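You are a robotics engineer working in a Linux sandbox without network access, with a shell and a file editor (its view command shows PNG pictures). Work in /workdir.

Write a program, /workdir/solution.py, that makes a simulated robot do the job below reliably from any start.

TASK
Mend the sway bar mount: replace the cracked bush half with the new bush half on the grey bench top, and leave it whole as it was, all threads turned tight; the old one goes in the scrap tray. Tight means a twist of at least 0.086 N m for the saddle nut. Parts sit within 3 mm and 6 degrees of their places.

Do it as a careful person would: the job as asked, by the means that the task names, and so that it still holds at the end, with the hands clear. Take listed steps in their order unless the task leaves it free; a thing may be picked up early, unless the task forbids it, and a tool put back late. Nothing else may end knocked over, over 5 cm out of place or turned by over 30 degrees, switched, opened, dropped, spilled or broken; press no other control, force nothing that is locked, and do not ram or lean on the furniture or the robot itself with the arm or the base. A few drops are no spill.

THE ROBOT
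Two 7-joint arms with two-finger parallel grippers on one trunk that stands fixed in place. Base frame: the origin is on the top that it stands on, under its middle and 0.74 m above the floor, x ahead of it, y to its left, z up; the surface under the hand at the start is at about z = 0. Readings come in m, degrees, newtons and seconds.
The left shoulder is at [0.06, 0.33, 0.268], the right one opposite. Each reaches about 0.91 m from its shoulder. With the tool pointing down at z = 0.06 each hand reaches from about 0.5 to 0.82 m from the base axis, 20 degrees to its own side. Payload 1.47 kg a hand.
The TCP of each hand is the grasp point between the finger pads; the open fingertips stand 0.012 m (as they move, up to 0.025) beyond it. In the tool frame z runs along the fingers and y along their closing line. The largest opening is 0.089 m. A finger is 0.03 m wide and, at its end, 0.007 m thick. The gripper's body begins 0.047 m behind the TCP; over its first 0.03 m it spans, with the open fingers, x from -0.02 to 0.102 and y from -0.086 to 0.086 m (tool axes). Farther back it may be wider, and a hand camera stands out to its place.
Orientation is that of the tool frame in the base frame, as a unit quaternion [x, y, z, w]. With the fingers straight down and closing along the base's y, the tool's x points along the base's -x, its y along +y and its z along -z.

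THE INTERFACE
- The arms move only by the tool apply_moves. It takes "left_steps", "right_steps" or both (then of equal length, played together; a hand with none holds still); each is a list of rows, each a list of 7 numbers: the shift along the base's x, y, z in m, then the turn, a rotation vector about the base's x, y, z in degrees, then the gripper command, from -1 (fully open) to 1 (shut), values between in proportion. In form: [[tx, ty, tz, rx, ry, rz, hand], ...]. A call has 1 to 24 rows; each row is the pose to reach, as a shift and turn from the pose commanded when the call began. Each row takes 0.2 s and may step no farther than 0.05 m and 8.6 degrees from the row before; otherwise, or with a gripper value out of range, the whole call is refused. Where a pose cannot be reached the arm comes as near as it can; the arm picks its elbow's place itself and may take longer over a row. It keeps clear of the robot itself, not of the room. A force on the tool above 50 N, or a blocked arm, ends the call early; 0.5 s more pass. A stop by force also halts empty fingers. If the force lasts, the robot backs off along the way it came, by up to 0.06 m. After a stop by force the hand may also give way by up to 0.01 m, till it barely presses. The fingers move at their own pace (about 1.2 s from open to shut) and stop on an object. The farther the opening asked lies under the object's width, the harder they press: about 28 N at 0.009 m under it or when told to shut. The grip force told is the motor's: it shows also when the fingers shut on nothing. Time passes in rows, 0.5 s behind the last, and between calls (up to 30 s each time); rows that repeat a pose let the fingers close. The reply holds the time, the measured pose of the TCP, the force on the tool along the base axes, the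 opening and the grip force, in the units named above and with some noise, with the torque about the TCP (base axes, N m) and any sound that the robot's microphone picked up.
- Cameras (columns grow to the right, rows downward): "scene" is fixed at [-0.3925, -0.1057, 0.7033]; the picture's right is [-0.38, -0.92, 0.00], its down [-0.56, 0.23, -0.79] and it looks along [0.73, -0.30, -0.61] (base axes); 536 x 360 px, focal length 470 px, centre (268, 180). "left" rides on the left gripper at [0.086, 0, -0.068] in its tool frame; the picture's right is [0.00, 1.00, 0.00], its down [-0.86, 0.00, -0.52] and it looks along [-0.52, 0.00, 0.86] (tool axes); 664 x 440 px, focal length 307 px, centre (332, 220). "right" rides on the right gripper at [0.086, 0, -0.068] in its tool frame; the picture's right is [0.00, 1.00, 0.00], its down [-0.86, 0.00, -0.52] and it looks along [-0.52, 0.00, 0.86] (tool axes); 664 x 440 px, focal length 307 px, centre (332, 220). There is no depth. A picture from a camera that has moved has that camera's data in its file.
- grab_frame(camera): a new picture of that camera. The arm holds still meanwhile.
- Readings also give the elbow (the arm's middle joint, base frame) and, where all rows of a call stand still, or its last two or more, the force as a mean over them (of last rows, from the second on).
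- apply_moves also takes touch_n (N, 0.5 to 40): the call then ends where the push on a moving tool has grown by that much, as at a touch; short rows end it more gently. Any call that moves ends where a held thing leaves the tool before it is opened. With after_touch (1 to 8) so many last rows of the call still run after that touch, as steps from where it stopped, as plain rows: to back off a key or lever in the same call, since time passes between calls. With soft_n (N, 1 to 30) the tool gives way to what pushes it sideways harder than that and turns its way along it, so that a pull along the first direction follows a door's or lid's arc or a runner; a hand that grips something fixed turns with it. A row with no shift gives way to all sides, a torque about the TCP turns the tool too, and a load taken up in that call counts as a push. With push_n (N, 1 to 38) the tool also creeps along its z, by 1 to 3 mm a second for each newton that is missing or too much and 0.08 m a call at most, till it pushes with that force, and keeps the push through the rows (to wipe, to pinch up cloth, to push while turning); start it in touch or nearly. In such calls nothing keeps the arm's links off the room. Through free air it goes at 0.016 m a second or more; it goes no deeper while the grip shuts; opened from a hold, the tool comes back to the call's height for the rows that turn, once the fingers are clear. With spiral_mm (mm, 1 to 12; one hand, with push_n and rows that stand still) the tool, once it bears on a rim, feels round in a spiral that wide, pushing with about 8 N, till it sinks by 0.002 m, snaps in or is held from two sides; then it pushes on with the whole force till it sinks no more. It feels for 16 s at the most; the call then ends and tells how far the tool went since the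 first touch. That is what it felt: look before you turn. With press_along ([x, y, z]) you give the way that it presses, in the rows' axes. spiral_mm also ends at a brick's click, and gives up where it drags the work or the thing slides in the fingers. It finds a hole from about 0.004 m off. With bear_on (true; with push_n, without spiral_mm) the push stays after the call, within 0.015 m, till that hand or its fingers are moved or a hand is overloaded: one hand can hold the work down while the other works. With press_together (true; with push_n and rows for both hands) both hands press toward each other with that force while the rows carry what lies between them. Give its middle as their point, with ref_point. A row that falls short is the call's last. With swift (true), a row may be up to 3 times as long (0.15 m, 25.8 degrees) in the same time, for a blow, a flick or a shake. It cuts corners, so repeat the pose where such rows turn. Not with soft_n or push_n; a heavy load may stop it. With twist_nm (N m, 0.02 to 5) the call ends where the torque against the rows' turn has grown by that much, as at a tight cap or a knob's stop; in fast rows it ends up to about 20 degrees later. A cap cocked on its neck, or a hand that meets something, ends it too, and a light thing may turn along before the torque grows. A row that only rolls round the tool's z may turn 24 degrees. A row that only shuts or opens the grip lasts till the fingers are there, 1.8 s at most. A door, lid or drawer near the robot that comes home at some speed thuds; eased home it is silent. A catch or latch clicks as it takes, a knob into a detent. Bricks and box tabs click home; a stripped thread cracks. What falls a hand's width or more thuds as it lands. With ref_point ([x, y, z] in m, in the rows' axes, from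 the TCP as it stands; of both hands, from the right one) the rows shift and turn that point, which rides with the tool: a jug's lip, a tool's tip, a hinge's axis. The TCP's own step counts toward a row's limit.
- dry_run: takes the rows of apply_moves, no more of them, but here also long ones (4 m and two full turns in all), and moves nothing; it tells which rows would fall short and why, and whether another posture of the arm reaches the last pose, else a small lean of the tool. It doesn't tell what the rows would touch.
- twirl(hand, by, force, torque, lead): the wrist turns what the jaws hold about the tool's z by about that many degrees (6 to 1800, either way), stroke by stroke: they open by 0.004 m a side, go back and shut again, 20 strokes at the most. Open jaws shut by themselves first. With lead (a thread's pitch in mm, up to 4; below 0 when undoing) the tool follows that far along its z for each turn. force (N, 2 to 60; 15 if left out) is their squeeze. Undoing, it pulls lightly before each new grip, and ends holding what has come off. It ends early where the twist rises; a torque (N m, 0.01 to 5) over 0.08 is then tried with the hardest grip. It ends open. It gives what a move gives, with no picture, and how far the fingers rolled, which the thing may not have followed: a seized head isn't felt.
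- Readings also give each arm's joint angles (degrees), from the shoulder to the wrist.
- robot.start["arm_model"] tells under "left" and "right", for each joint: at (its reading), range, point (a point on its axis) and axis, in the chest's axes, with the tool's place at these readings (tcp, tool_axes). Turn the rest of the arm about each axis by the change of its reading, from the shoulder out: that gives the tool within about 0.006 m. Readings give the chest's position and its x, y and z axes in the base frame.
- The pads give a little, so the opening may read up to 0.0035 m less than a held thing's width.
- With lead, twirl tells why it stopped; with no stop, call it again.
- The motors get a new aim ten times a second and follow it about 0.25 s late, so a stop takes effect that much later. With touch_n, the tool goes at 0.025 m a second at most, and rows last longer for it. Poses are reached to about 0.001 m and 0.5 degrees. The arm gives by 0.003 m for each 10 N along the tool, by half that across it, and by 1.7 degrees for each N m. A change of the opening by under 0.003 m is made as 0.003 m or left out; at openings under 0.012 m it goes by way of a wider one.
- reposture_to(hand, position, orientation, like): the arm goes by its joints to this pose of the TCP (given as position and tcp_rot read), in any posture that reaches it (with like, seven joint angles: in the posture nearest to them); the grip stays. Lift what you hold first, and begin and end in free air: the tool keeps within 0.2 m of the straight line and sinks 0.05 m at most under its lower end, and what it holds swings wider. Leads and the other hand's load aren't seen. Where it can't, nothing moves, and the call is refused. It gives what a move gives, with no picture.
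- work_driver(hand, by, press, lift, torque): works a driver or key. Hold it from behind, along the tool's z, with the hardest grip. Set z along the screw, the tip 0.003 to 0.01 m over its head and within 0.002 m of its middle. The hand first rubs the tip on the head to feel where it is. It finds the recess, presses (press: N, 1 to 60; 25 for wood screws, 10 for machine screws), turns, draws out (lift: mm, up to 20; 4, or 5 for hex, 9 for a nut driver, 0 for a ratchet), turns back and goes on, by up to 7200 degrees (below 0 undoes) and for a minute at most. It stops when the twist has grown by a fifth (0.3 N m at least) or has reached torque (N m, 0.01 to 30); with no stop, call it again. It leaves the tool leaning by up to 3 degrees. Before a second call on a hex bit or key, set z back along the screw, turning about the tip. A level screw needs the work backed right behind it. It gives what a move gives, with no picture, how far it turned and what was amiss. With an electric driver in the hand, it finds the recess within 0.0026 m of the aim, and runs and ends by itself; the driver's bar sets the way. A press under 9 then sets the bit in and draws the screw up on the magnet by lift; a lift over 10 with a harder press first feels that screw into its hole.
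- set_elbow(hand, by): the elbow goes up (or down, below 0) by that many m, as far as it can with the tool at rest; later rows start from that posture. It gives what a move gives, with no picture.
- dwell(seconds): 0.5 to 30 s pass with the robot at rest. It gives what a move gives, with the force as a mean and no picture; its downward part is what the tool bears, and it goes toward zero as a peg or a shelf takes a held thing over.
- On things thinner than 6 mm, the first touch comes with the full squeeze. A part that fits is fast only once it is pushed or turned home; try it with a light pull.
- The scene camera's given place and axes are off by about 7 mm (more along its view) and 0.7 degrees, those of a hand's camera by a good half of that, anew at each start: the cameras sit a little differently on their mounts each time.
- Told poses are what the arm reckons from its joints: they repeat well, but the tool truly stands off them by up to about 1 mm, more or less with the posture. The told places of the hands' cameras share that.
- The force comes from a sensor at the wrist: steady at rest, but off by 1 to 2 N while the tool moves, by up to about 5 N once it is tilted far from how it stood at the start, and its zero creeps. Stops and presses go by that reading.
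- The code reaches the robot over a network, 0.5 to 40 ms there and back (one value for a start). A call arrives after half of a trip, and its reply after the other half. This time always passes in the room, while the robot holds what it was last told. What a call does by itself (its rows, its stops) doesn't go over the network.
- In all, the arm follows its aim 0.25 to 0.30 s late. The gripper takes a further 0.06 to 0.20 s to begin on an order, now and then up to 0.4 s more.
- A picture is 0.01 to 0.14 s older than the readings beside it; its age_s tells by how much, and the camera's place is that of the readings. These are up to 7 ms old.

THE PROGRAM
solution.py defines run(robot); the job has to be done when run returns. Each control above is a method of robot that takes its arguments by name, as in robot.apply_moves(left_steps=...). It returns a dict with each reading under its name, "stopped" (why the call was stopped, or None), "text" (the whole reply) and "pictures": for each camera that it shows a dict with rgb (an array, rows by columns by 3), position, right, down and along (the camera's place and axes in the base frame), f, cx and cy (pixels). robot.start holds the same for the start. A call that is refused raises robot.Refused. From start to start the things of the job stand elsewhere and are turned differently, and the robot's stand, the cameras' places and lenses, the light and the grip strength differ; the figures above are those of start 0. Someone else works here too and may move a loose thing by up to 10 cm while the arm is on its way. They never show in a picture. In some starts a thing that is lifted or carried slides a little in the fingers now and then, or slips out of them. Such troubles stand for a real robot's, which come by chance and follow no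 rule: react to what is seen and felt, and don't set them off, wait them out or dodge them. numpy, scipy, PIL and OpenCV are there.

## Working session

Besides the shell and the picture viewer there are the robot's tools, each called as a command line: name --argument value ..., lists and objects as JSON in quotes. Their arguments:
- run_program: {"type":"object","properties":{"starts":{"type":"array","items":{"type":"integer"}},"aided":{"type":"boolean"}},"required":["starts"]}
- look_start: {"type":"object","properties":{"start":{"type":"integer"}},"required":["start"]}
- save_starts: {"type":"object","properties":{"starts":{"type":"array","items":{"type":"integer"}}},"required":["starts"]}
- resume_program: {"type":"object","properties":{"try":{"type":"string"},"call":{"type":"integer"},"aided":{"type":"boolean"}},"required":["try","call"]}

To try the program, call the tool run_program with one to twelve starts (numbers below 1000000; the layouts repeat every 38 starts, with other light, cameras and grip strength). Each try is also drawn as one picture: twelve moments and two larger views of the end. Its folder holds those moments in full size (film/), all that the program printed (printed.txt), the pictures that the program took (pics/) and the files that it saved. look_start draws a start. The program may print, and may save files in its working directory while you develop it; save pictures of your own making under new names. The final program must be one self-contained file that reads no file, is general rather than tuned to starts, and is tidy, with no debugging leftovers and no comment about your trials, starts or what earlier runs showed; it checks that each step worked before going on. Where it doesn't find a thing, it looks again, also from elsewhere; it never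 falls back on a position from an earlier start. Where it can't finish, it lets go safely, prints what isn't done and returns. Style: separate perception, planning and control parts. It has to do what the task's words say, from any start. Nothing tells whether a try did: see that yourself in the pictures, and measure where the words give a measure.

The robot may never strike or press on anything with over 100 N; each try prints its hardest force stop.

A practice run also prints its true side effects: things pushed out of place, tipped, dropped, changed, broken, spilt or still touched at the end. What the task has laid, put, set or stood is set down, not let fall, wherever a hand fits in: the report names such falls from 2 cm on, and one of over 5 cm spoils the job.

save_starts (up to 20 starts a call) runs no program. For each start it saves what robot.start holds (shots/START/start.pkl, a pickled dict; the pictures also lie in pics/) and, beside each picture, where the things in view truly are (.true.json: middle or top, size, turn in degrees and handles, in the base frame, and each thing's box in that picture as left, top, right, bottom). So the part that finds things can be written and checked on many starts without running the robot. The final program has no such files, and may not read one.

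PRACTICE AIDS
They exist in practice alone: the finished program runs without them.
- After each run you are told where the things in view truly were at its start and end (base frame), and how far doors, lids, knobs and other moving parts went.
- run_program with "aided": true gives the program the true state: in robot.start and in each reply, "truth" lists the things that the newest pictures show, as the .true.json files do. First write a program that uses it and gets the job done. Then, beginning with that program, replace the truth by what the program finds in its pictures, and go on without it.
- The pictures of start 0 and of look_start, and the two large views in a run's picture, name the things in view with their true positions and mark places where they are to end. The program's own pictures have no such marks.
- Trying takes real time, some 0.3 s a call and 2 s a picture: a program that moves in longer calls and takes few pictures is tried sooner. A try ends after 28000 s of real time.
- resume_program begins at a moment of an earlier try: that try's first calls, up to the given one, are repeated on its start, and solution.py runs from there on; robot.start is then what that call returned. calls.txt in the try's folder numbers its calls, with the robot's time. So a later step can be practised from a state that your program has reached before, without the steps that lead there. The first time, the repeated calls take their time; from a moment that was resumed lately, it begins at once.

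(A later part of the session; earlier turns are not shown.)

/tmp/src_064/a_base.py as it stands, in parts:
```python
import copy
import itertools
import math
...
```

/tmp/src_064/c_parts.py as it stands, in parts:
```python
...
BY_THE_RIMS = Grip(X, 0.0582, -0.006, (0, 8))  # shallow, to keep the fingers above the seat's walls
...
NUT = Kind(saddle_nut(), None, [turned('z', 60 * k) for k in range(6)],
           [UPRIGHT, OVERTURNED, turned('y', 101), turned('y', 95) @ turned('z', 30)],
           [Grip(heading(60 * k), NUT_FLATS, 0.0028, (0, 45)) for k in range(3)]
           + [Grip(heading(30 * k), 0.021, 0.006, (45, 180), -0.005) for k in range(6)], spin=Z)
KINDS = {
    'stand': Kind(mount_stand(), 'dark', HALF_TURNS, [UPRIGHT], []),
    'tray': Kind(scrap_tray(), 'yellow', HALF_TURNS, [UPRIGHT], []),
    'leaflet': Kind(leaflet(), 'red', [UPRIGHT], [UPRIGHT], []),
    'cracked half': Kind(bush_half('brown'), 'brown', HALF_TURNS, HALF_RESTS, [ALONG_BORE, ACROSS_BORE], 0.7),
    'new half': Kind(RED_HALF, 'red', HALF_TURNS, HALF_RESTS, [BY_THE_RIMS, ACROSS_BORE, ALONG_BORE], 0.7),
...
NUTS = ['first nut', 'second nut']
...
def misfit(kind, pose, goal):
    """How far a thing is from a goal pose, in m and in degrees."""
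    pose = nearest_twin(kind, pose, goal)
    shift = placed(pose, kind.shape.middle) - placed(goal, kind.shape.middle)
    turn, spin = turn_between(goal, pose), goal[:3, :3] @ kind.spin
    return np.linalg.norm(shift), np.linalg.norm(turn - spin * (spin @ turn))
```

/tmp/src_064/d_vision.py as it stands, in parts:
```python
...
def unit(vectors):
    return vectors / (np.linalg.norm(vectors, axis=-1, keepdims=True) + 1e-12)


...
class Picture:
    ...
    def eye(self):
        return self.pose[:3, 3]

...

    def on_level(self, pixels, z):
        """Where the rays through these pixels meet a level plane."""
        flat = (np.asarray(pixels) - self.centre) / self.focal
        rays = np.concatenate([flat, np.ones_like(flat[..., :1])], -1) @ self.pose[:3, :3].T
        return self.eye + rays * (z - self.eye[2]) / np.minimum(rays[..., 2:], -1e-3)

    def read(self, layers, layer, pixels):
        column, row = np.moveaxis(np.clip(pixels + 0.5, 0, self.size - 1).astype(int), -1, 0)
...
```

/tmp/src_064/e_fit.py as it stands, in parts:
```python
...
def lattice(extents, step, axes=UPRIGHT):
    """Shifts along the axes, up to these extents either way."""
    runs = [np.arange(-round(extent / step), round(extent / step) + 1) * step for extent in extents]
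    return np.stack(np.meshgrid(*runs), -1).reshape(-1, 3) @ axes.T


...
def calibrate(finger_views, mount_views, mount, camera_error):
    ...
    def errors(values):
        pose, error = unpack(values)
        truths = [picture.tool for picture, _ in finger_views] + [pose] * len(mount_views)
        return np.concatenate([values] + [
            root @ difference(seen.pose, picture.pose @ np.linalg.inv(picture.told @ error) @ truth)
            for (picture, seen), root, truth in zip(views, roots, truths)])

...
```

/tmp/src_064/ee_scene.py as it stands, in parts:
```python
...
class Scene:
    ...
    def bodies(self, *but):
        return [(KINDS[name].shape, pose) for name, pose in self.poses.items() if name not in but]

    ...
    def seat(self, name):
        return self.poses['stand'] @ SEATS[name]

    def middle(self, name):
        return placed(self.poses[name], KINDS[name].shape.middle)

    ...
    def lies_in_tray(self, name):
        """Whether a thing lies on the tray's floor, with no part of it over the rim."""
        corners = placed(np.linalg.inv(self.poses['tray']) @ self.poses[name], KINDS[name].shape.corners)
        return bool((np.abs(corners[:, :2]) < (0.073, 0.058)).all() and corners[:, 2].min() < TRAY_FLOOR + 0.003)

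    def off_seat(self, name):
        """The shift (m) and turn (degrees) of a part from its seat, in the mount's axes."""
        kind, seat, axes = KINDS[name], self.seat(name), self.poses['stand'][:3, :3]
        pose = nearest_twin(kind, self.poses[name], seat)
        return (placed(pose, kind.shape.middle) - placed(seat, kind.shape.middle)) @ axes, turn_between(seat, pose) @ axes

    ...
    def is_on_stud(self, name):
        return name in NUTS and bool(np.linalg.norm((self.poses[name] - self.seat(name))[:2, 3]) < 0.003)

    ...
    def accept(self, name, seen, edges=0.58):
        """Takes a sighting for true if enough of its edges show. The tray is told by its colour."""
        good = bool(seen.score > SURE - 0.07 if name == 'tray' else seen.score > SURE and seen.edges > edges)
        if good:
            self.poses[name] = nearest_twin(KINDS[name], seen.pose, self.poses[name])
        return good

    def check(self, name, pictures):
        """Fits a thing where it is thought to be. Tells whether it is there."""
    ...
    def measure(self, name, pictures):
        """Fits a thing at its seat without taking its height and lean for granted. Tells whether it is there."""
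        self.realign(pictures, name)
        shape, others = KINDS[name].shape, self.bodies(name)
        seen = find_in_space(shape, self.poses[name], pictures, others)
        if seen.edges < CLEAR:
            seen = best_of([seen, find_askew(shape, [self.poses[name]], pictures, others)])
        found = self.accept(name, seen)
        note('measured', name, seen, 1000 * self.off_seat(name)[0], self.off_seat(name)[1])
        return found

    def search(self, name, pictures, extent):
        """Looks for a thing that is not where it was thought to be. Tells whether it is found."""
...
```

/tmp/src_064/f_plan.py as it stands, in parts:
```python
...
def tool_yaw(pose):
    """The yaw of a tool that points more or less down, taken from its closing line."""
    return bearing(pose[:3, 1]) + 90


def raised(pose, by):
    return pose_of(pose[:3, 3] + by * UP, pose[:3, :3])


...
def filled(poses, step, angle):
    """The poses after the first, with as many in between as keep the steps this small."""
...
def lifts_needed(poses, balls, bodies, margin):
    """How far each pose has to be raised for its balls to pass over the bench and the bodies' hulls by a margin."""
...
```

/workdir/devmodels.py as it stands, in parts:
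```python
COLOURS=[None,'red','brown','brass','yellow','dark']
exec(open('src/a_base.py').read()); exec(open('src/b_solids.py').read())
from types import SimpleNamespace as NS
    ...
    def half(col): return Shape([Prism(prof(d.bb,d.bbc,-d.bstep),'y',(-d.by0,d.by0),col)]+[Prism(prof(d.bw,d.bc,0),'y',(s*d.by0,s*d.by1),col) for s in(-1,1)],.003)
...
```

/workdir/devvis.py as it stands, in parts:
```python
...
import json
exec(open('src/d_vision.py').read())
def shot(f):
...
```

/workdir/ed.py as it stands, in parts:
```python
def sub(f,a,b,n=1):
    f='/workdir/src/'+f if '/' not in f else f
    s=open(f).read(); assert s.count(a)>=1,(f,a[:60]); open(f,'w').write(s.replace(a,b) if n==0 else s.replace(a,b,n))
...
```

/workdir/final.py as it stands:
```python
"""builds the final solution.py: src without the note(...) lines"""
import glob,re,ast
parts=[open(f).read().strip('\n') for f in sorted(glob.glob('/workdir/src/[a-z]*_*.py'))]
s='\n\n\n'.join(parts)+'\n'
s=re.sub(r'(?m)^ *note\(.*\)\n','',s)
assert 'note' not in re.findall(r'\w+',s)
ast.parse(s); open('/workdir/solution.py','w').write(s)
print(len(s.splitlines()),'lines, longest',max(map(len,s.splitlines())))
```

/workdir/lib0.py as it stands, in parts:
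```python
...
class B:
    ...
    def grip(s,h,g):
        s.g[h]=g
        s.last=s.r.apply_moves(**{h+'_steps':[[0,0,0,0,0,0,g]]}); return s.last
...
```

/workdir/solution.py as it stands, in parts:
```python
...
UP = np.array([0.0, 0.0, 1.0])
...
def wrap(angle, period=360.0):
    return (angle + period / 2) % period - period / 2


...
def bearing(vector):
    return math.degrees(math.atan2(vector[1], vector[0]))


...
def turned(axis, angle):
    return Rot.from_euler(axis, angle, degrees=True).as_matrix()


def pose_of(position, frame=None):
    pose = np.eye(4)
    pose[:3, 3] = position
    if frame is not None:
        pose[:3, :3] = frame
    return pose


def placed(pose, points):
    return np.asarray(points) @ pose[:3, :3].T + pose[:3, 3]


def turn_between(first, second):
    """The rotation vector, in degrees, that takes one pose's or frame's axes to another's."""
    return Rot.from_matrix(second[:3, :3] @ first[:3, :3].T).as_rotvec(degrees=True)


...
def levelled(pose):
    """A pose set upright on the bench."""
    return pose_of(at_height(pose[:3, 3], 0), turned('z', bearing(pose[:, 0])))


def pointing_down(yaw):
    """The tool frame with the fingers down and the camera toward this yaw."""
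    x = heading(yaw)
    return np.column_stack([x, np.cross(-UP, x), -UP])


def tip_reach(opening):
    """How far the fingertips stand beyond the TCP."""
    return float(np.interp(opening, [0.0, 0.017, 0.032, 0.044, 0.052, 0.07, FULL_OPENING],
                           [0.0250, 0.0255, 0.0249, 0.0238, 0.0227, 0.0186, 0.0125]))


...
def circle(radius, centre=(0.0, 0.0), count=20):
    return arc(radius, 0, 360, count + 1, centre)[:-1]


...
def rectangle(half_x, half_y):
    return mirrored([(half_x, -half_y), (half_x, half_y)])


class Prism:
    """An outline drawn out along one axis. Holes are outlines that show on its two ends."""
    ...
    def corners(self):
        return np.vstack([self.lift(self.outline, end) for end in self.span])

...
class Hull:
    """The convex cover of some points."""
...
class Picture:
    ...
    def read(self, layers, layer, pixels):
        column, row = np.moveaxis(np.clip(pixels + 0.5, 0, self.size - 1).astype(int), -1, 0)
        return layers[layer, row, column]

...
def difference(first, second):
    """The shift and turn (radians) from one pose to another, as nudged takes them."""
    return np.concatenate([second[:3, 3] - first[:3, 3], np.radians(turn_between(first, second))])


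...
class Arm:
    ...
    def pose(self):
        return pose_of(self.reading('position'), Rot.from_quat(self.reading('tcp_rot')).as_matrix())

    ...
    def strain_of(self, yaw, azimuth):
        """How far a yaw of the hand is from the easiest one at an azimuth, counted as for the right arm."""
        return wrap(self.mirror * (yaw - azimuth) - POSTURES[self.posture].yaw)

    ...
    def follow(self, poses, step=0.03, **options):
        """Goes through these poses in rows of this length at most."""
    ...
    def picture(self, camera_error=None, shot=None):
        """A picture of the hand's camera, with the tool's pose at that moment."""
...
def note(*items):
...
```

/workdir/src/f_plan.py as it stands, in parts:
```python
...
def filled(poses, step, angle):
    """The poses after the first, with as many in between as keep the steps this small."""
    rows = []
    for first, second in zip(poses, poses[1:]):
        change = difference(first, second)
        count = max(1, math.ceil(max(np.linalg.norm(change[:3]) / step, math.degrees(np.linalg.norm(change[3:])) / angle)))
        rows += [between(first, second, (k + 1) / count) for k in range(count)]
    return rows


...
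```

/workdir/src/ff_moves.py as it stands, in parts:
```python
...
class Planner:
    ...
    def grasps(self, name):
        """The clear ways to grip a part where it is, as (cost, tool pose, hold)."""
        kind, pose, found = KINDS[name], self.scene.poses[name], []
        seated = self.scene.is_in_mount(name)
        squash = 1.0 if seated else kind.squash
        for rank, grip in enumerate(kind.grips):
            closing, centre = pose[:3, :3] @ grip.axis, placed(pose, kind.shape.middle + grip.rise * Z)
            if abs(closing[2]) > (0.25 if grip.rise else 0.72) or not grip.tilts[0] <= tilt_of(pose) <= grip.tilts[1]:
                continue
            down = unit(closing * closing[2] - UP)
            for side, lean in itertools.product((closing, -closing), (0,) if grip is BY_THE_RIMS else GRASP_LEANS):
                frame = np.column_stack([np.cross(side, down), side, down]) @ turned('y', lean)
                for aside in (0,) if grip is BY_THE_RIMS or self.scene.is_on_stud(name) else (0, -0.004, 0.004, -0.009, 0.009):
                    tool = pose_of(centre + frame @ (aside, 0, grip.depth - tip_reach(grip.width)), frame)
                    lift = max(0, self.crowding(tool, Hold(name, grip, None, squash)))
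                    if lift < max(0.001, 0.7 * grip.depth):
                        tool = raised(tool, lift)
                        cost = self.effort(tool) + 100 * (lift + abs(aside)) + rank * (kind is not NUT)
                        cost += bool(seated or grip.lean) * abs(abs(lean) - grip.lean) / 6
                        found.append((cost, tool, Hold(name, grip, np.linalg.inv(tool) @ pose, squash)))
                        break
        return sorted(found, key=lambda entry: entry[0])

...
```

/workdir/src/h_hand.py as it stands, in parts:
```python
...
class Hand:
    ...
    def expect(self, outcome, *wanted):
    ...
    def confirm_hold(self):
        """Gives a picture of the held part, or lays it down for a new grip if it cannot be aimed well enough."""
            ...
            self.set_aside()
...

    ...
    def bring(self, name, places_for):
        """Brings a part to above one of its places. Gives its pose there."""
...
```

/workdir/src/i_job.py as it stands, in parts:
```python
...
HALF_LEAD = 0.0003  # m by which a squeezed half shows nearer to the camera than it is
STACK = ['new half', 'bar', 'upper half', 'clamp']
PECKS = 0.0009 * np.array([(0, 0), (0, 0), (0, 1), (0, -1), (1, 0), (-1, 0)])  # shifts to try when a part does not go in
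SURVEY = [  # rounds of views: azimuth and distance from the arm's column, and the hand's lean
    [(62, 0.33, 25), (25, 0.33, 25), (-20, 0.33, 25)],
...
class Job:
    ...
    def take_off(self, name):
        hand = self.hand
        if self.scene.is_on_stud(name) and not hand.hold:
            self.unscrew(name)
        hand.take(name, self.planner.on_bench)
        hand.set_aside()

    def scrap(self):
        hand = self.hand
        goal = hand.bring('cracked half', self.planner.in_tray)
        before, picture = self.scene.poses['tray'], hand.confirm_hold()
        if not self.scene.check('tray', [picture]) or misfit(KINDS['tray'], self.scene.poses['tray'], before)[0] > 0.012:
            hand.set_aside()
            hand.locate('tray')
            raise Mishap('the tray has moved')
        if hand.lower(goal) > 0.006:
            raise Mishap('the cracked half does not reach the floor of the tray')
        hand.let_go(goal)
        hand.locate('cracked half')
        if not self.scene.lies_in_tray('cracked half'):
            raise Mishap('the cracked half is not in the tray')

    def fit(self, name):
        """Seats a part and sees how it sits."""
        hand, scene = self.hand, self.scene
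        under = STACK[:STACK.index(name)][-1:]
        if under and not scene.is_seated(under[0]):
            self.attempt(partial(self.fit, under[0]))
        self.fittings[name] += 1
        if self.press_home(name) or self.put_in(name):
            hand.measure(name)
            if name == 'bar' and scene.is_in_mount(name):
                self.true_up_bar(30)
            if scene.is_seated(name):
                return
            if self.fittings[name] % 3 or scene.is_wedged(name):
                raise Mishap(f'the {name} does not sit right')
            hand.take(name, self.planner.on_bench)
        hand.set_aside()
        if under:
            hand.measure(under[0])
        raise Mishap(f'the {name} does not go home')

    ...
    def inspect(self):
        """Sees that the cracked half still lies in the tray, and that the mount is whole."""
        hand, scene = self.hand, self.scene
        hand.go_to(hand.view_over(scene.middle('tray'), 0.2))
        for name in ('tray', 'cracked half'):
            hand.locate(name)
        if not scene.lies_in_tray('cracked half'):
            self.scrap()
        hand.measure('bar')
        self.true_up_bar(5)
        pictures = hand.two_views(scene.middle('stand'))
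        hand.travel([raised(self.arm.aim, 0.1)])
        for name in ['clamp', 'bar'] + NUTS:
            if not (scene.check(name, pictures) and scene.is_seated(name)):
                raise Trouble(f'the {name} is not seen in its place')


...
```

```bash
cd /workdir && cat src/h_hand.py
```

```text
# ---------------------------------------------------------------------------- control: handling parts

HARDEST_PULL, FIRM_PUSH = 38.0, 30.0  # N
SEARCH_VIEWS = [  # the hand's height and strain, and how far around to look
    (0.2, 0, 0.13), (0.2, 70, 0.13), (0.2, -70, 0.16), (0.27, 0, 0.22), (0.34, 50, 0.35), (0.34, -50, 0.45)]


class Hand:
    """The working arm's skills: looking, taking, carrying and setting down."""

    def __init__(self, arm, scene):
        self.arm, self.scene = arm, scene
        self.planner = Planner(arm, scene)
        self.hold = self.first_hold = None
        self.missing = None
        self.gape = FULL_OPENING

    def look(self):
        return self.arm.picture(self.scene.camera_error)

    def expect(self, outcome, *wanted):
        if outcome == 'lost' and self.hold and not self.fits(self.hold):
            self.scene.poses[self.hold.name] = self.arm.pose @ self.hold.pose
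            self.missing, self.hold = self.hold.name, None
            raise Mishap(f'the {self.missing} left the fingers')
        if outcome not in (wanted or ['done']):
            raise Mishap(f'a move ended as {outcome}')
        return outcome

    def travel(self, route, step=0.045):
        self.expect(self.arm.follow(thinned([self.arm.aim] + route), step))

    def go_to(self, goal):
        """Brings the empty hand to a pose, or as far above it as the things there ask for."""
        self.arm.asked = FULL_OPENING
        route = self.planner.route_to(goal)
        return bool(route) and self.arm.follow(thinned([self.arm.aim] + route), 0.045) == 'done'

    def view_over(self, point, z, strain=0.0, lean=0.0):
        yaw = bearing(point - self.arm.column) + self.arm.mirror * (POSTURES[self.arm.posture].yaw + strain)
        return pose_of(at_height(point, z), pointing_down(yaw) @ turned('y', lean))

    def take_posture(self, posture):
        """Changes the arm's posture high up and to the side, where nothing is in the way."""
        point = at_height(self.arm.column + 0.32 * heading(-30 * self.arm.mirror), 0.38)
        if (self.arm.posture != posture or self.arm.is_cramped) and self.go_to(self.view_over(point, 0.38)):
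            for stage in (posture, 'plain', posture):
                self.arm.change_posture(stage, point)
                note('posture', stage, self.arm.posture, self.arm.reading('joint angles'))
                if self.arm.posture == posture:
                    return

    def withdraw(self):
        self.travel(self.planner.free_routes(self.arm.aim)[0][:1], 0.015)

    def locate(self, name):
        """Sees where a thing is: from here if it can, else from above and from farther off."""
        picture = self.look()
        if not self.scene.check(name, [picture]):
            self.search(name, [picture])

    def search(self, name, pictures=()):
        centre = self.scene.middle(name)
        for z, strain, extent in SEARCH_VIEWS:
            if self.go_to(self.view_over(centre, z, strain)):
                pictures = [*pictures[-2:], self.look()]
                if len(pictures) > 1 and self.scene.search(name, pictures, extent):
                    return
        raise Trouble(f'the {name} is nowhere to be seen')

    def two_views(self, point):
        """Pictures of a place from two sides."""
        self.arm.asked = FULL_OPENING
        first = float(np.clip(self.arm.wound, -65, 65))
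        pictures = []
        for strain in (first, first - math.copysign(75, first)):
            if self.go_to(self.view_over(point, 0.12, strain)):
                pictures.append(self.look())
        return pictures

    def measure(self, name):
        """Sees just how a thing sits in the mount."""
        pictures = self.two_views(self.scene.middle(name))
        if len(pictures) < 2 or not self.scene.measure(name, pictures):
            self.locate(name)

    def reach_for(self, name, choose):
        """Grips a part, seen afresh from above, as a planning function chooses. Tells whether there is a way."""
        for _ in range(4):
            self.arm.asked = FULL_OPENING
            plan = choose()
            if not plan:
                self.arm.snags.clear()
                return False
            _, hold, route = plan
            self.travel(route)
            before = self.scene.poses[name]
            self.locate(name)
            shift, turn = misfit(KINDS[name], self.scene.poses[name], before)
            if shift < 0.005 and turn < 6 and np.linalg.norm(difference(self.arm.aim, route[-1])) < 0.01:
                self.close_on(hold.tool_for(nearest_twin(KINDS[name], self.scene.poses[name], before)), hold)
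                return True
        raise Mishap(f'the {name} is never where it was')

    def close_on(self, tool, hold):
        upward = unit(UP - tool[:3, 1] * tool[2, 1])
        above = pose_of(tool[:3, 3] + upward * (self.arm.aim[2, 3] - tool[2, 3]), tool[:3, :3])
        self.arm.asked = self.gape = hold.gape
        self.expect(self.arm.play(filled([self.arm.aim, above], 0.02, 8.0) + [above] * 4))
        self.expect(self.arm.follow([tool], 0.004, touch_n=6), 'done', 'touch')
        if self.arm.aim[2, 3] - tool[2, 3] > 0.003:
            raise Mishap(f'the fingers met something on their way to the {hold.name}')
        self.arm.open_to(0)
        note('grip', hold.name, self.arm.opening, self.arm.reading('finger_force'), self.arm.force, self.arm.wound, 1000 * difference(tool, self.arm.pose)[:3])
        if not self.fits(hold):
            raise Mishap(f'the fingers did not close on the {hold.name} as they should')
        part = tool @ hold.pose
        part[:3, 3] += tool[:3, 1] * (tool[:3, 1] @ (self.arm.pose - tool)[:3, 3])
        part = np.linalg.inv(pose_of(self.arm.pose[:3, 3], tool[:3, :3])) @ part
        self.hold = self.first_hold = hold._replace(pose=part, squash=self.squash_of(hold))

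    def squash_of(self, hold):
        return KINDS[hold.name].squash if self.arm.opening < 0.85 * hold.grip.width else 1.0

    def fits(self, hold):
        """Whether the fingers stand as they should on this part."""
        return hold.grip.width * KINDS[hold.name].squash - 0.004 < self.arm.opening < 1.12 * hold.grip.width

    def held_shape(self):
        shape, grip = KINDS[self.hold.name].shape, self.hold.grip
        if self.hold.squash == 1:
            return shape
        return shape.squashed(grip.axis, min(self.arm.opening / grip.width, self.hold.squash + 0.03))

    def has_slid(self, picture):
        """Whether the part shows deeper or shallower in the fingers than it was gripped."""
        slack = np.array([0.01, 0.001, 0.01, 0.03, 0.2, 0.03])
        seen = refine(self.held_shape(), picture.tool @ self.hold.pose, [picture], [], slack, picture.tool[:3, :3], 4.0)
        slide = (np.linalg.inv(picture.tool) @ seen.pose - self.first_hold.pose)[2, 3]
        note('slide', 1000 * slide)
        return abs(slide) > 0.0016

    def see_hold(self):
        """Sees how the part lies in the fingers. Gives the picture."""
        if not self.fits(self.hold):
            self.expect('lost')
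        hold = self.hold = self.hold._replace(squash=self.squash_of(self.hold), doubt=0.03)
        picture = self.look()
        seen = find_held(self.held_shape(), picture.tool @ hold.pose, picture, self.scene.bodies(hold.name))
        note('held', hold.name, seen, self.arm.opening, 1000 * difference(hold.pose, np.linalg.inv(picture.tool) @ seen.pose))
        if min(seen.score, seen.edges) > SURE - 0.1:
            self.hold = hold._replace(pose=np.linalg.inv(picture.tool) @ seen.pose, doubt=0.0)
        self.scene.poses[hold.name] = picture.tool @ self.hold.pose
        return picture

    def confirm_hold(self):
        """Gives a picture of the held part, or lays it down for a new grip if it cannot be aimed well enough."""
        name, picture = self.hold.name, self.see_hold()
        if self.hold.doubt or self.hold.grip is BY_THE_RIMS and self.has_slid(picture):
            self.set_aside()
            raise Mishap(f'the {name} has slid in the fingers')
        return picture

    def carry(self, places_for):
        """Carries the held part to above one of its places. Gives the part's pose there, or None if there is no way."""
        plan = self.planner.delivery(self.hold, places_for(self.hold), self.arm.aim, self.arm.wound)
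        if not plan:
            return None
        place, route = plan
        self.lift_to(route[0])
        self.travel(route, 0.02)
        return place @ self.hold.pose

    def lift_to(self, tool):
        """Raises the held part. One that does not come is left where it is."""
        start = self.arm.aim
        if self.expect(self.arm.follow([tool], 0.005, touch_n=HARDEST_PULL), 'done', 'touch', 'blocked') != 'done':
            name = self.hold.name
            self.arm.follow([start], 0.004, touch_n=HARDEST_PULL)
            self.let_go(self.scene.poses[name])
            raise Mishap(f'the {name} is stuck')

    def feel_down(self, tool, beyond, touch=4.0):
        """Lowers the hand onto a pose, and a little beyond, till it touches. Gives how far above the pose it is."""
        above = raised(tool, max(self.arm.aim[2, 3] - tool[2, 3], 0))
        if np.linalg.norm(difference(self.arm.aim, above) * [1, 1, 1, 0.05, 0.05, 0.05]) > 3e-4:
            self.expect(self.arm.play(filled([self.arm.aim, above], 0.01, 4.0) + [above]))
        outcome = self.expect(self.arm.follow([raised(tool, -beyond)], 0.002, touch_n=touch), 'done', 'touch')
        note('down', outcome, 1000 * difference(tool, self.arm.pose)[:3], self.arm.force)
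        return self.arm.pose[2, 3] - tool[2, 3]

    def lower(self, goal, early=0.002):
        """Lowers the held part toward a pose till it bears on something. Gives how far above that pose it is.

        A touch that comes earlier than expected may be a false one, and is tried once more.
        """
        tool = self.hold.tool_for(goal)
        gap = self.feel_down(tool, 0.012)
        if gap > early:
            gap = self.feel_down(tool, 0.012, 6.0)
        if gap < -0.011:
            raise Mishap(f'the {self.hold.name} meets nothing')
        return gap

    def push(self, shift):
        """Opens the fingers and presses the part steadily with one of them, till it has given way by a shift."""
        way, start, width = unit(shift), self.arm.pose, self.arm.opening
        self.arm.open_to(self.gape)
        self.travel([pose_of(way * (self.gape - width) / 2) @ self.arm.aim], 0.003)
        for _ in range(16):
            outcome = self.arm.play([self.arm.aim] * 24, push_n=FIRM_PUSH, press_along=way.tolist())
            gone = (self.arm.pose - start)[:3, 3] @ way - (self.arm.opening - width) / 2
            note('push', 1000 * gone, 1000 * (self.arm.pose - start)[:3, 3], self.arm.opening, self.arm.force)
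            if outcome != 'done' or gone > np.linalg.norm(shift):
                break
        self.travel([pose_of(shift) @ start], 0.003)

    def let_go(self, pose):
        """Opens the fingers on a part that rests at about this pose, and gets clear."""
        self.scene.poses[self.hold.name] = pose
        self.hold = None
        self.arm.open_to(self.gape)
        self.withdraw()

    def set_down_here(self):
        """Lets go of the held part on what is under it."""
        self.arm.follow([pose_of(at_height(self.arm.aim[:3, 3], 0.02), self.arm.aim[:3, :3])], 0.003, touch_n=4)
        self.missing = self.hold.name
        self.let_go(self.arm.pose @ self.hold.pose)

    def set_aside(self):
        """Lays the held part on a free spot of the bench."""
        name, goal = self.hold.name, self.carry(self.planner.on_bench)
        if goal is None:
            self.arm.snags.append(self.arm.aim)
            self.set_down_here()
            raise Mishap(f'there is no way to a free spot for the {name}')
        self.see_hold()
        if self.hold.doubt or self.planner.crowding(self.hold.tool_for(goal), self.hold) > 0.005:
            self.set_down_here()
            raise Mishap(f'the {name} has twisted in the fingers')
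        if self.lower(goal) > 0.008:
            self.arm.snags.append(self.arm.aim)
            raise Mishap('something lies on that spot')
        self.let_go(goal)
        if max(goal[2, :3] @ (rest @ twin)[2] for rest in KINDS[name].rests for twin in KINDS[name].twins) > 0.999:
            self.locate(name)
        else:
            self.search(name)

    def take(self, name, places_for):
        """Takes a part so that it can go to one of its places, if need be by way of the bench or another posture."""
        for rank in (None, 0, 0, 0, 1, 0, 0, 2, 0, 0):
            if self.hold:
                return
            postures = self.arm.postures_for([self.scene.middle(name), self.scene.middle('stand')])
            self.take_posture(self.arm.posture if rank is None else postures[rank])
            if self.reach_for(name, lambda: self.planner.transfer(name, places_for)):
                return
            if rank is not None and self.reach_for(name, lambda: self.planner.transfer(name, self.planner.on_bench)):
                self.set_aside()
        before = self.scene.middle(name)
        self.search(name)
        if np.linalg.norm(self.scene.middle(name) - before) > 0.01:
            raise Mishap(f'the {name} is not where it was')
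        raise Trouble(f'the {name} is out of reach')

    def bring(self, name, places_for):
        """Brings a part to above one of its places. Gives its pose there."""
        self.take(name, places_for)
        goal = self.carry(places_for)
        if goal is None:
            self.set_aside()
            raise Mishap(f'the {name} needs another grip')
        return goal

    def bring_to_seat(self, name):
        """Brings a part to above its seat. Gives its seated pose in the mount's frame."""
        goal = self.bring(name, self.planner.on_seat)
        return nearest_twin(KINDS[name], SEATS[name], np.linalg.inv(self.scene.poses['stand']) @ goal)

    def aim_at_seat(self, fit):
        """Where the held part has to go to take a pose in the mount, as a fresh picture of both gives it."""
        name, picture = self.hold.name, self.confirm_hold()
        self.scene.realign([picture], name)
        self.scene.poses[name] = picture.tool @ self.hold.pose
        return self.scene.poses['stand'] @ fit

    def recover(self):
        """After a mishap: gets clear, keeps what is still held, and looks for what has fallen."""
        if self.hold and self.fits(self.hold):
            start = self.arm.aim
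            self.lift_to(self.planner.laden_routes(start, self.arm.wound, start, self.hold)[0][0])
        else:
            self.hold = None
            self.arm.open_to(max(self.gape, self.arm.asked))
            self.withdraw()
            name, self.missing = self.missing, None
            if name:
                self.search(name)

    def stand_down(self):
        """Lays down what is held, on a free spot or else on what is under it, and gets clear."""
        for move in (self.set_aside, self.set_down_here):
            with suppress(Exception):
                if self.hold:
                    move()
        with suppress(Mishap, self.arm.robot.Refused):
            self.hold = self.missing = None
            self.recover()
```

```bash
cd /workdir && cat > /tmp/e.py <<'E'
from ed import *
sub('src/a_base.py', "import copy\nimport itertools", '''"""Mends the sway bar mount with the right arm.

The nuts, the clamp, the upper bush half and the bar are laid on the bench, the cracked half goes in the scrap tray,
and the mount is built up again on the new half. Things are found by fitting their shapes to the hand camera's pictures.
"""
import copy
import itertools''')
sub('src/ee_scene.py', """        found = self.accept(name, seen)
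        note('measured', name, seen, 1000 * self.off_seat(name)[0], self.off_seat(name)[1])
        return found
""", """        note('measured', name, seen, 1000 * difference(self.seat(name), seen.pose))
        return self.accept(name, seen)
""")
E
PYTHONPATH=. python3 /tmp/e.py && python3 final.py && cat > /tmp/unused.py <<'E'
import ast,re,collections
s=open('/workdir/solution.py').read(); t=ast.parse(s)
words=collections.Counter(re.findall(r'\w+',s))
for n in ast.walk(t):
    if isinstance(n,(ast.FunctionDef,ast.ClassDef)) and words[n.name]<2: print('unused def',n.name)
for n in t.body:
    if isinstance(n,ast.Assign):
        for m in ast.walk(n):
            if isinstance(m,ast.Name) and isinstance(m.ctx,ast.Store) and words[m.id]<2: print('unused const',m.id)
    if isinstance(n,(ast.Import,ast.ImportFrom)):
        for a in n.names:
            if words[a.asname or a.name]<2: print('unused import',a.name)
for f in ast.walk(t):
    if isinstance(f,ast.FunctionDef):
        st={m.id for m in ast.walk(f) if isinstance(m,ast.Name) and isinstance(m.ctx,ast.Store)}|{a.arg for a in f.args.args}
        ld={m.id for m in ast.walk(f) if isinstance(m,ast.Name) and isinstance(m.ctx,ast.Load)}
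        for x in st-ld-{'_','self'}: print('unused local',f.name,x)
attrs=collections.Counter((m.attr,type(m.ctx).__name__) for m in ast.walk(t) if isinstance(m,ast.Attribute))
for (a,c) in attrs:
    if c=='Store' and (a,'Load') not in attrs: print('unused attr',a)
print([l for l in s.splitlines() if re.search(r'open\(|truth\b|print\(|pickle|imwrite',l)])
print([ (i,len(l)) for i,l in enumerate(s.splitlines(),1) if len(l)>120])
E
python3 /tmp/unused.py; grep -n '#' solution.py | cut -c1-170
```

```text
2220 lines, longest 128
unused def on_level
unused local feel_down outcome
['            root @ difference(seen.pose, picture.pose @ np.linalg.inv(picture.told @ error) @ truth)', '            for (picture, seen), root, truth in zip(views, roots, truths)])', "            print(f'Stopped: {trouble}. Not done: ' + '; '.join(words for words, _ in steps[index:]) + '.')", "    print('The mount is mended.')"]
[(333, 122), (447, 125), (918, 122), (921, 122), (1037, 127), (1082, 123), (1224, 122), (1241, 127), (1297, 122), (1321, 126), (1331, 128), (1366, 124), (1888, 121), (1914, 123), (1982, 121), (2024, 122), (2183, 124)]
91:# ---------------------------------------------------------------------------- solids
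283:# ---------------------------------------------------------------------------- the things of the job
387:    axis: tuple              # the closing line
389:    depth: float             # how far beyond the grip's centre the fingertips go
390:    tilts: tuple = (0, 180)  # how far from upright the part may lie
391:    rise: float = 0.0        # how far the grip's centre is over the part's middle
392:    lean: float = 0.0        # the hand's lean, either way, at which it holds best
398:    twins: list       # turns after which it looks the same
399:    rests: list       # the ways in which it can lie on the bench
400:    grips: list       # the preferred one first
401:    squash: float = 1.0  # the share of its width that is left if it gives in a grip
402:    spin: tuple = (0, 0, 0)  # the axis about which it may turn in its seat
410:BY_THE_RIMS = Grip(X, 0.0582, -0.006, (0, 8))  # shallow, to keep the fingers above the seat's walls
411:BY_THE_COLLARS = Grip(Y, 0.061, -0.0185, lean=30)  # over a corner, where they stand out farthest from the tube
444:LANDMARKS = ['stand', 'cracked half', 'clamp'] + NUTS  # the parts that neither give nor roll once they are seated
468:# ---------------------------------------------------------------------------- perception: pictures
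613:# ---------------------------------------------------------------------------- perception: poses
615:SURE = 0.55  # the least score of a true sighting
616:CLEAR = 0.7  # the share of a thing's edges that show when there is no doubt about its pose
617:LYING = np.array([0.01, 0.01, 2e-4, 0.002, 0.002, 0.2])  # how far a pose may shift and turn in a fit
624:    edges: float           # the share of its edges that show where they should
625:    colour: float          # the share of its faces that have their colour
626:    count: int             # how many edge points were in view
627:    firmness: np.ndarray   # how well shifts and turns are fixed: the inverse of their covariance
882:# ---------------------------------------------------------------------------- perception: the scene
1042:# ---------------------------------------------------------------------------- planning: paths
1184:# ---------------------------------------------------------------------------- planning: moves
1186:LONG_STROKE, SHORT_STROKE = 120, 60  # degrees that a nut is turned in one grip
1187:GRASP_LEANS = (0, -30, 30, 50)  # degrees about the closing line, above zero as the camera rises
1189:WRIST = (0, 0, -0.2)  # in the tool's frame
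1190:TOPPLE = 22  # degrees through which a part is sure to fall the rest of the way
1196:    pose: np.ndarray  # the part's pose in the tool's frame
1197:    squash: float = 1.0  # the share of its width that is left
1198:    doubt: float = 0.0   # how far the part may be from that pose
1256:            return []  # a squeezed half goes in only if it is held between its flanges
1431:# ---------------------------------------------------------------------------- control: one arm
1434:    joints: list  # the joints' angles for a hand straight ahead
1435:    yaw: float    # the hand's easiest yaw off its bearing
1436:    roll: float   # the last joint's angle at that yaw
1459:        self.snags = []  # poses at which the hand came no farther
1576:# ---------------------------------------------------------------------------- control: handling parts
1578:HARDEST_PULL, FIRM_PUSH = 38.0, 30.0  # N
1579:SEARCH_VIEWS = [  # the hand's height and strain, and how far around to look
1882:# ---------------------------------------------------------------------------- control: the job
1884:TIGHTEN_TO = 0.17  # N m, well over the least twist asked for
1886:HALF_LEAD = 0.0003  # m by which a squeezed half shows nearer to the camera than it is
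1888:PECKS = 0.0009 * np.array([(0, 0), (0, 0), (0, 1), (0, -1), (1, 0), (-1, 0)])  # shifts to try when a part does not go in
1889:SURVEY = [  # rounds of views: azimuth and distance from the arm's column, and the hand's lean
1894:CLOSE_VIEWS = [(0.22, 0, 15), (0.14, -65, 0), (0.14, 0, 0), (0.14, 65, 0), (0.18, 30, -12)]  # height, strain, lean
```

```bash
cd /workdir && grep -l on_level *.py | head; awk 'length>120{print FILENAME":"FNR": "$0}' src/*.py | grep -v 'note('
```

```text
solution.py
src/c_parts.py:51:     stand.pieces[1:2] = [Hull(Prism(part, 'y', (-0.0158, 0.0158)).corners()) for part in towers + [rectangle(0.03, 0.02)]]
src/c_parts.py:165: POST = Shape([Prism(circle(POST_RADIUS, count=12), 'z', (0, 0.03)), Prism(circle(0.048, count=12), 'z', (0.03, 0.12))], 0.05)
src/ee_scene.py:37:         return (placed(pose, kind.shape.middle) - placed(seat, kind.shape.middle)) @ axes, turn_between(seat, pose) @ axes
src/ee_scene.py:40:         """A part may lie a little low, since the new half gives under the bar's weight. A nut's height is hard to see."""
src/ee_scene.py:163:         seen = search(whole, [levelled(stand)], pictures, self.bodies(*names), lattice((0.004, 0.004, 0), 0.001), 0.001, slack)
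src/f_plan.py:41:         count = max(1, math.ceil(max(np.linalg.norm(change[:3]) / step, math.degrees(np.linalg.norm(change[3:])) / angle)))
src/ff_moves.py:41:         pieces = [] if bare else [(piece, pose) for shape, pose in self.scene.bodies(hold.name) for piece in shape.pieces]
src/ff_moves.py:58:                 for aside in (0,) if grip is BY_THE_RIMS or self.scene.is_on_stud(name) else (0, -0.004, 0.004, -0.009, 0.009):
src/ff_moves.py:114:         shortfalls = [0.23 - radii, radii - 0.44, 0.22 - np.linalg.norm(spots[:, None] - self.scene.posts, axis=2).min(1)]
src/ff_moves.py:138:         ways, azimuths = np.linalg.norm(spots - origin, axis=1), np.array([bearing(spot - self.arm.column) for spot in spots])
src/ff_moves.py:148:             strains = self.arm.strain_of(tool_yaw(frame), azimuths), wrap(self.arm.strain_of(tool_yaw(grasp), azimuths), period)
src/ff_moves.py:183:             return np.maximum(lifts_needed(poses, load, bodies, 0.01 + hold.doubt), lifts_needed(poses, hand, bodies, 0.01))
src/i_job.py:7: PECKS = 0.0009 * np.array([(0, 0), (0, 0), (0, 1), (0, -1), (1, 0), (-1, 0)])  # shifts to try when a part does not go in
src/i_job.py:33:         steps += [(f'take the {name} off', partial(self.take_off, name)) for name in NUTS + ['clamp', 'upper half', 'bar']]
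src/i_job.py:104:         if not self.scene.check('tray', [picture]) or misfit(KINDS['tray'], self.scene.poses['tray'], before)[0] > 0.012:
src/i_job.py:146:         """Slides and rolls the bar where it lies, till it is in the middle of its seat and rolled no more than so far."""
src/i_job.py:310:         upright = pose_of(seat[:3, 3] + (NUT.shape.middle[2] - grip.depth + tip_reach(grip.width)) * UP, pointing_down(yaw))
```

```bash
cd /workdir && cat > /tmp/e.py <<'E'
from ed import *
sub('src/d_vision.py', '''    def on_level(self, pixels, z):
        """Where the rays through these pixels meet a level plane."""
        flat = (np.asarray(pixels) - self.centre) / self.focal
        rays = np.concatenate([flat, np.ones_like(flat[..., :1])], -1) @ self.pose[:3, :3].T
        return self.eye + rays * (z - self.eye[2]) / np.minimum(rays[..., 2:], -1e-3)

''', '')
sub('src/h_hand.py', """        outcome = self.expect(self.arm.follow([raised(tool, -beyond)], 0.002, touch_n=touch), 'done', 'touch')
        note('down', outcome, 1000""", """        self.expect(self.arm.follow([raised(tool, -beyond)], 0.002, touch_n=touch), 'done', 'touch')
        note('down', self.arm.reply['stopped'] and 'touch', 1000""")
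sub('src/e_fit.py', "truths = [picture.tool", "places = [picture.tool")
sub('src/e_fit.py', "@ error) @ truth)", "@ error) @ place)")
sub('src/e_fit.py', "root, truth in zip(views, roots, truths)", "root, place in zip(views, roots, places)")
sub('src/c_parts.py', """    stand.pieces[1:2] = [Hull(Prism(part, 'y', (-0.0158, 0.0158)).corners()) for part in towers + [rectangle(0.03, 0.02)]]
""", """    stand.pieces[1:2] = [Hull(Prism(part, 'y', (-0.0158, 0.0158)).corners())
                         for part in towers + [rectangle(0.03, 0.02)]]
""")
sub('src/c_parts.py', "'z', (0, 0.03)), Prism(circle(0.048", "'z', (0, 0.03)),\n              Prism(circle(0.048")
sub('src/ee_scene.py', """        return (placed(pose, kind.shape.middle) - placed(seat, kind.shape.middle)) @ axes, turn_between(seat, pose) @ axes
""", """        shift = placed(pose, kind.shape.middle) - placed(seat, kind.shape.middle)
        return shift @ axes, turn_between(seat, pose) @ axes
""")
sub('src/ee_scene.py', "A part may lie a little low, since the new half gives under the bar's weight.", "A part may lie a little low, as the new half gives under the bar.")
sub('src/ee_scene.py', """        seen = search(whole, [levelled(stand)], pictures, self.bodies(*names), lattice((0.004, 0.004, 0), 0.001), 0.001, slack)
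""", """        shifts = lattice((0.004, 0.004, 0), 0.001)
        seen = search(whole, [levelled(stand)], pictures, self.bodies(*names), shifts, 0.001, slack)
""")
sub('src/f_plan.py', """        change = difference(first, second)
        count = max(1, math.ceil(max(np.linalg.norm(change[:3]) / step, math.degrees(np.linalg.norm(change[3:])) / angle)))
""", """        shift, turn = map(np.linalg.norm, difference(first, second).reshape(2, 3))
        count = max(1, math.ceil(max(shift / step, math.degrees(turn) / angle)))
""")
sub('src/ff_moves.py', """        pieces = [] if bare else [(piece, pose) for shape, pose in self.scene.bodies(hold.name) for piece in shape.pieces]
""", """        bodies = [] if bare else self.scene.bodies(hold.name)
        pieces = [(piece, pose) for shape, pose in bodies for piece in shape.pieces]
""")
sub('src/ff_moves.py', """            down = unit(closing * closing[2] - UP)
""", """            down = unit(closing * closing[2] - UP)
            centred = grip is BY_THE_RIMS or self.scene.is_on_stud(name)
""")
sub('src/ff_moves.py', "for aside in (0,) if grip is BY_THE_RIMS or self.scene.is_on_stud(name) else", "for aside in (0,) if centred else")
sub('src/ff_moves.py', """        shortfalls = [0.23 - radii, radii - 0.44, 0.22 - np.linalg.norm(spots[:, None] - self.scene.posts, axis=2).min(1)]
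""", """        to_posts = np.linalg.norm(spots[:, None] - self.scene.posts, axis=2).min(1)
        shortfalls = [0.23 - radii, radii - 0.44, 0.22 - to_posts]
""")
sub('src/ff_moves.py', """        ways, azimuths = np.linalg.norm(spots - origin, axis=1), np.array([bearing(spot - self.arm.column) for spot in spots])
""", """        ways = np.linalg.norm(spots - origin, axis=1)
        azimuths = np.array([bearing(spot - self.arm.column) for spot in spots])
""")
sub('src/ff_moves.py', """            strains = self.arm.strain_of(tool_yaw(frame), azimuths), wrap(self.arm.strain_of(tool_yaw(grasp), azimuths), period)
""", """            strains = (self.arm.strain_of(tool_yaw(frame), azimuths),
                       wrap(self.arm.strain_of(tool_yaw(grasp), azimuths), period))
""")
sub('src/ff_moves.py', """            return np.maximum(lifts_needed(poses, load, bodies, 0.01 + hold.doubt), lifts_needed(poses, hand, bodies, 0.01))
""", """            return np.maximum(lifts_needed(poses, load, bodies, 0.01 + hold.doubt),
                              lifts_needed(poses, hand, bodies, 0.01))
""")
sub('src/i_job.py', "# shifts to try when a part does not go in", "# shifts to try if a part won't go in")
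sub('src/i_job.py', """        steps += [(f'take the {name} off', partial(self.take_off, name)) for name in NUTS + ['clamp', 'upper half', 'bar']]
""", """        steps += [(f'take the {name} off', partial(self.take_off, name)) for name in NUTS + STACK[:0:-1]]
""".replace("STACK[:0:-1]", "COVERS"))
sub('src/i_job.py', "STACK = ['new half', 'bar', 'upper half', 'clamp']\n", "STACK = ['new half', 'bar', 'upper half', 'clamp']\nCOVERS = ['clamp', 'upper half', 'bar']  # what lies on the cracked half\n")
sub('src/i_job.py', """        before, picture = self.scene.poses['tray'], hand.confirm_hold()
        if not self.scene.check('tray', [picture]) or misfit(KINDS['tray'], self.scene.poses['tray'], before)[0] > 0.012:
""", """        before, picture = scene.poses['tray'], hand.confirm_hold()
        if not scene.check('tray', [picture]) or misfit(KINDS['tray'], scene.poses['tray'], before)[0] > 0.012:
""")
sub('src/i_job.py', """        hand = self.hand
        goal = hand.bring('cracked half'""", """        hand, scene = self.hand, self.scene
        goal = hand.bring('cracked half'""")
sub('src/i_job.py', """        if not self.scene.lies_in_tray('cracked half'):
            raise Mishap""", """        if not scene.lies_in_tray('cracked half'):
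            raise Mishap""")
sub('src/i_job.py', "till it is in the middle of its seat and rolled no more than so far.", "till it is centred in its seat and rolled no more than so far.")
sub('src/i_job.py', """        upright = pose_of(seat[:3, 3] + (NUT.shape.middle[2] - grip.depth + tip_reach(grip.width)) * UP, pointing_down(yaw))
""", """        height = NUT.shape.middle[2] - grip.depth + tip_reach(grip.width)
        upright = pose_of(seat[:3, 3] + height * UP, pointing_down(yaw))
""")
E
PYTHONPATH=. python3 /tmp/e.py && python3 final.py && python3 /tmp/unused.py && diff -r /tmp/src_064 src | grep -c '^[<>]' && python3 -c "
import importlib.util as u
s=u.spec_from_file_location('s','solution.py'); m=u.module_from_spec(s); s.loader.exec_module(m)
import numpy as np
print(len(m.filled([np.eye(4), m.pose_of((0.1,0,0), m.turned('z',50))],0.03,8)), len(m.filled([np.eye(4)]*2,0.03,8)))
" && cp -r src /tmp/src_066 && cp solution.py /tmp/final_066.py
```

```text
2226 lines, longest 120
["            print(f'Stopped: {trouble}. Not done: ' + '; '.join(words for words, _ in steps[index:]) + '.')", "    print('The mount is mended.')"]
[]
80
7 1
```

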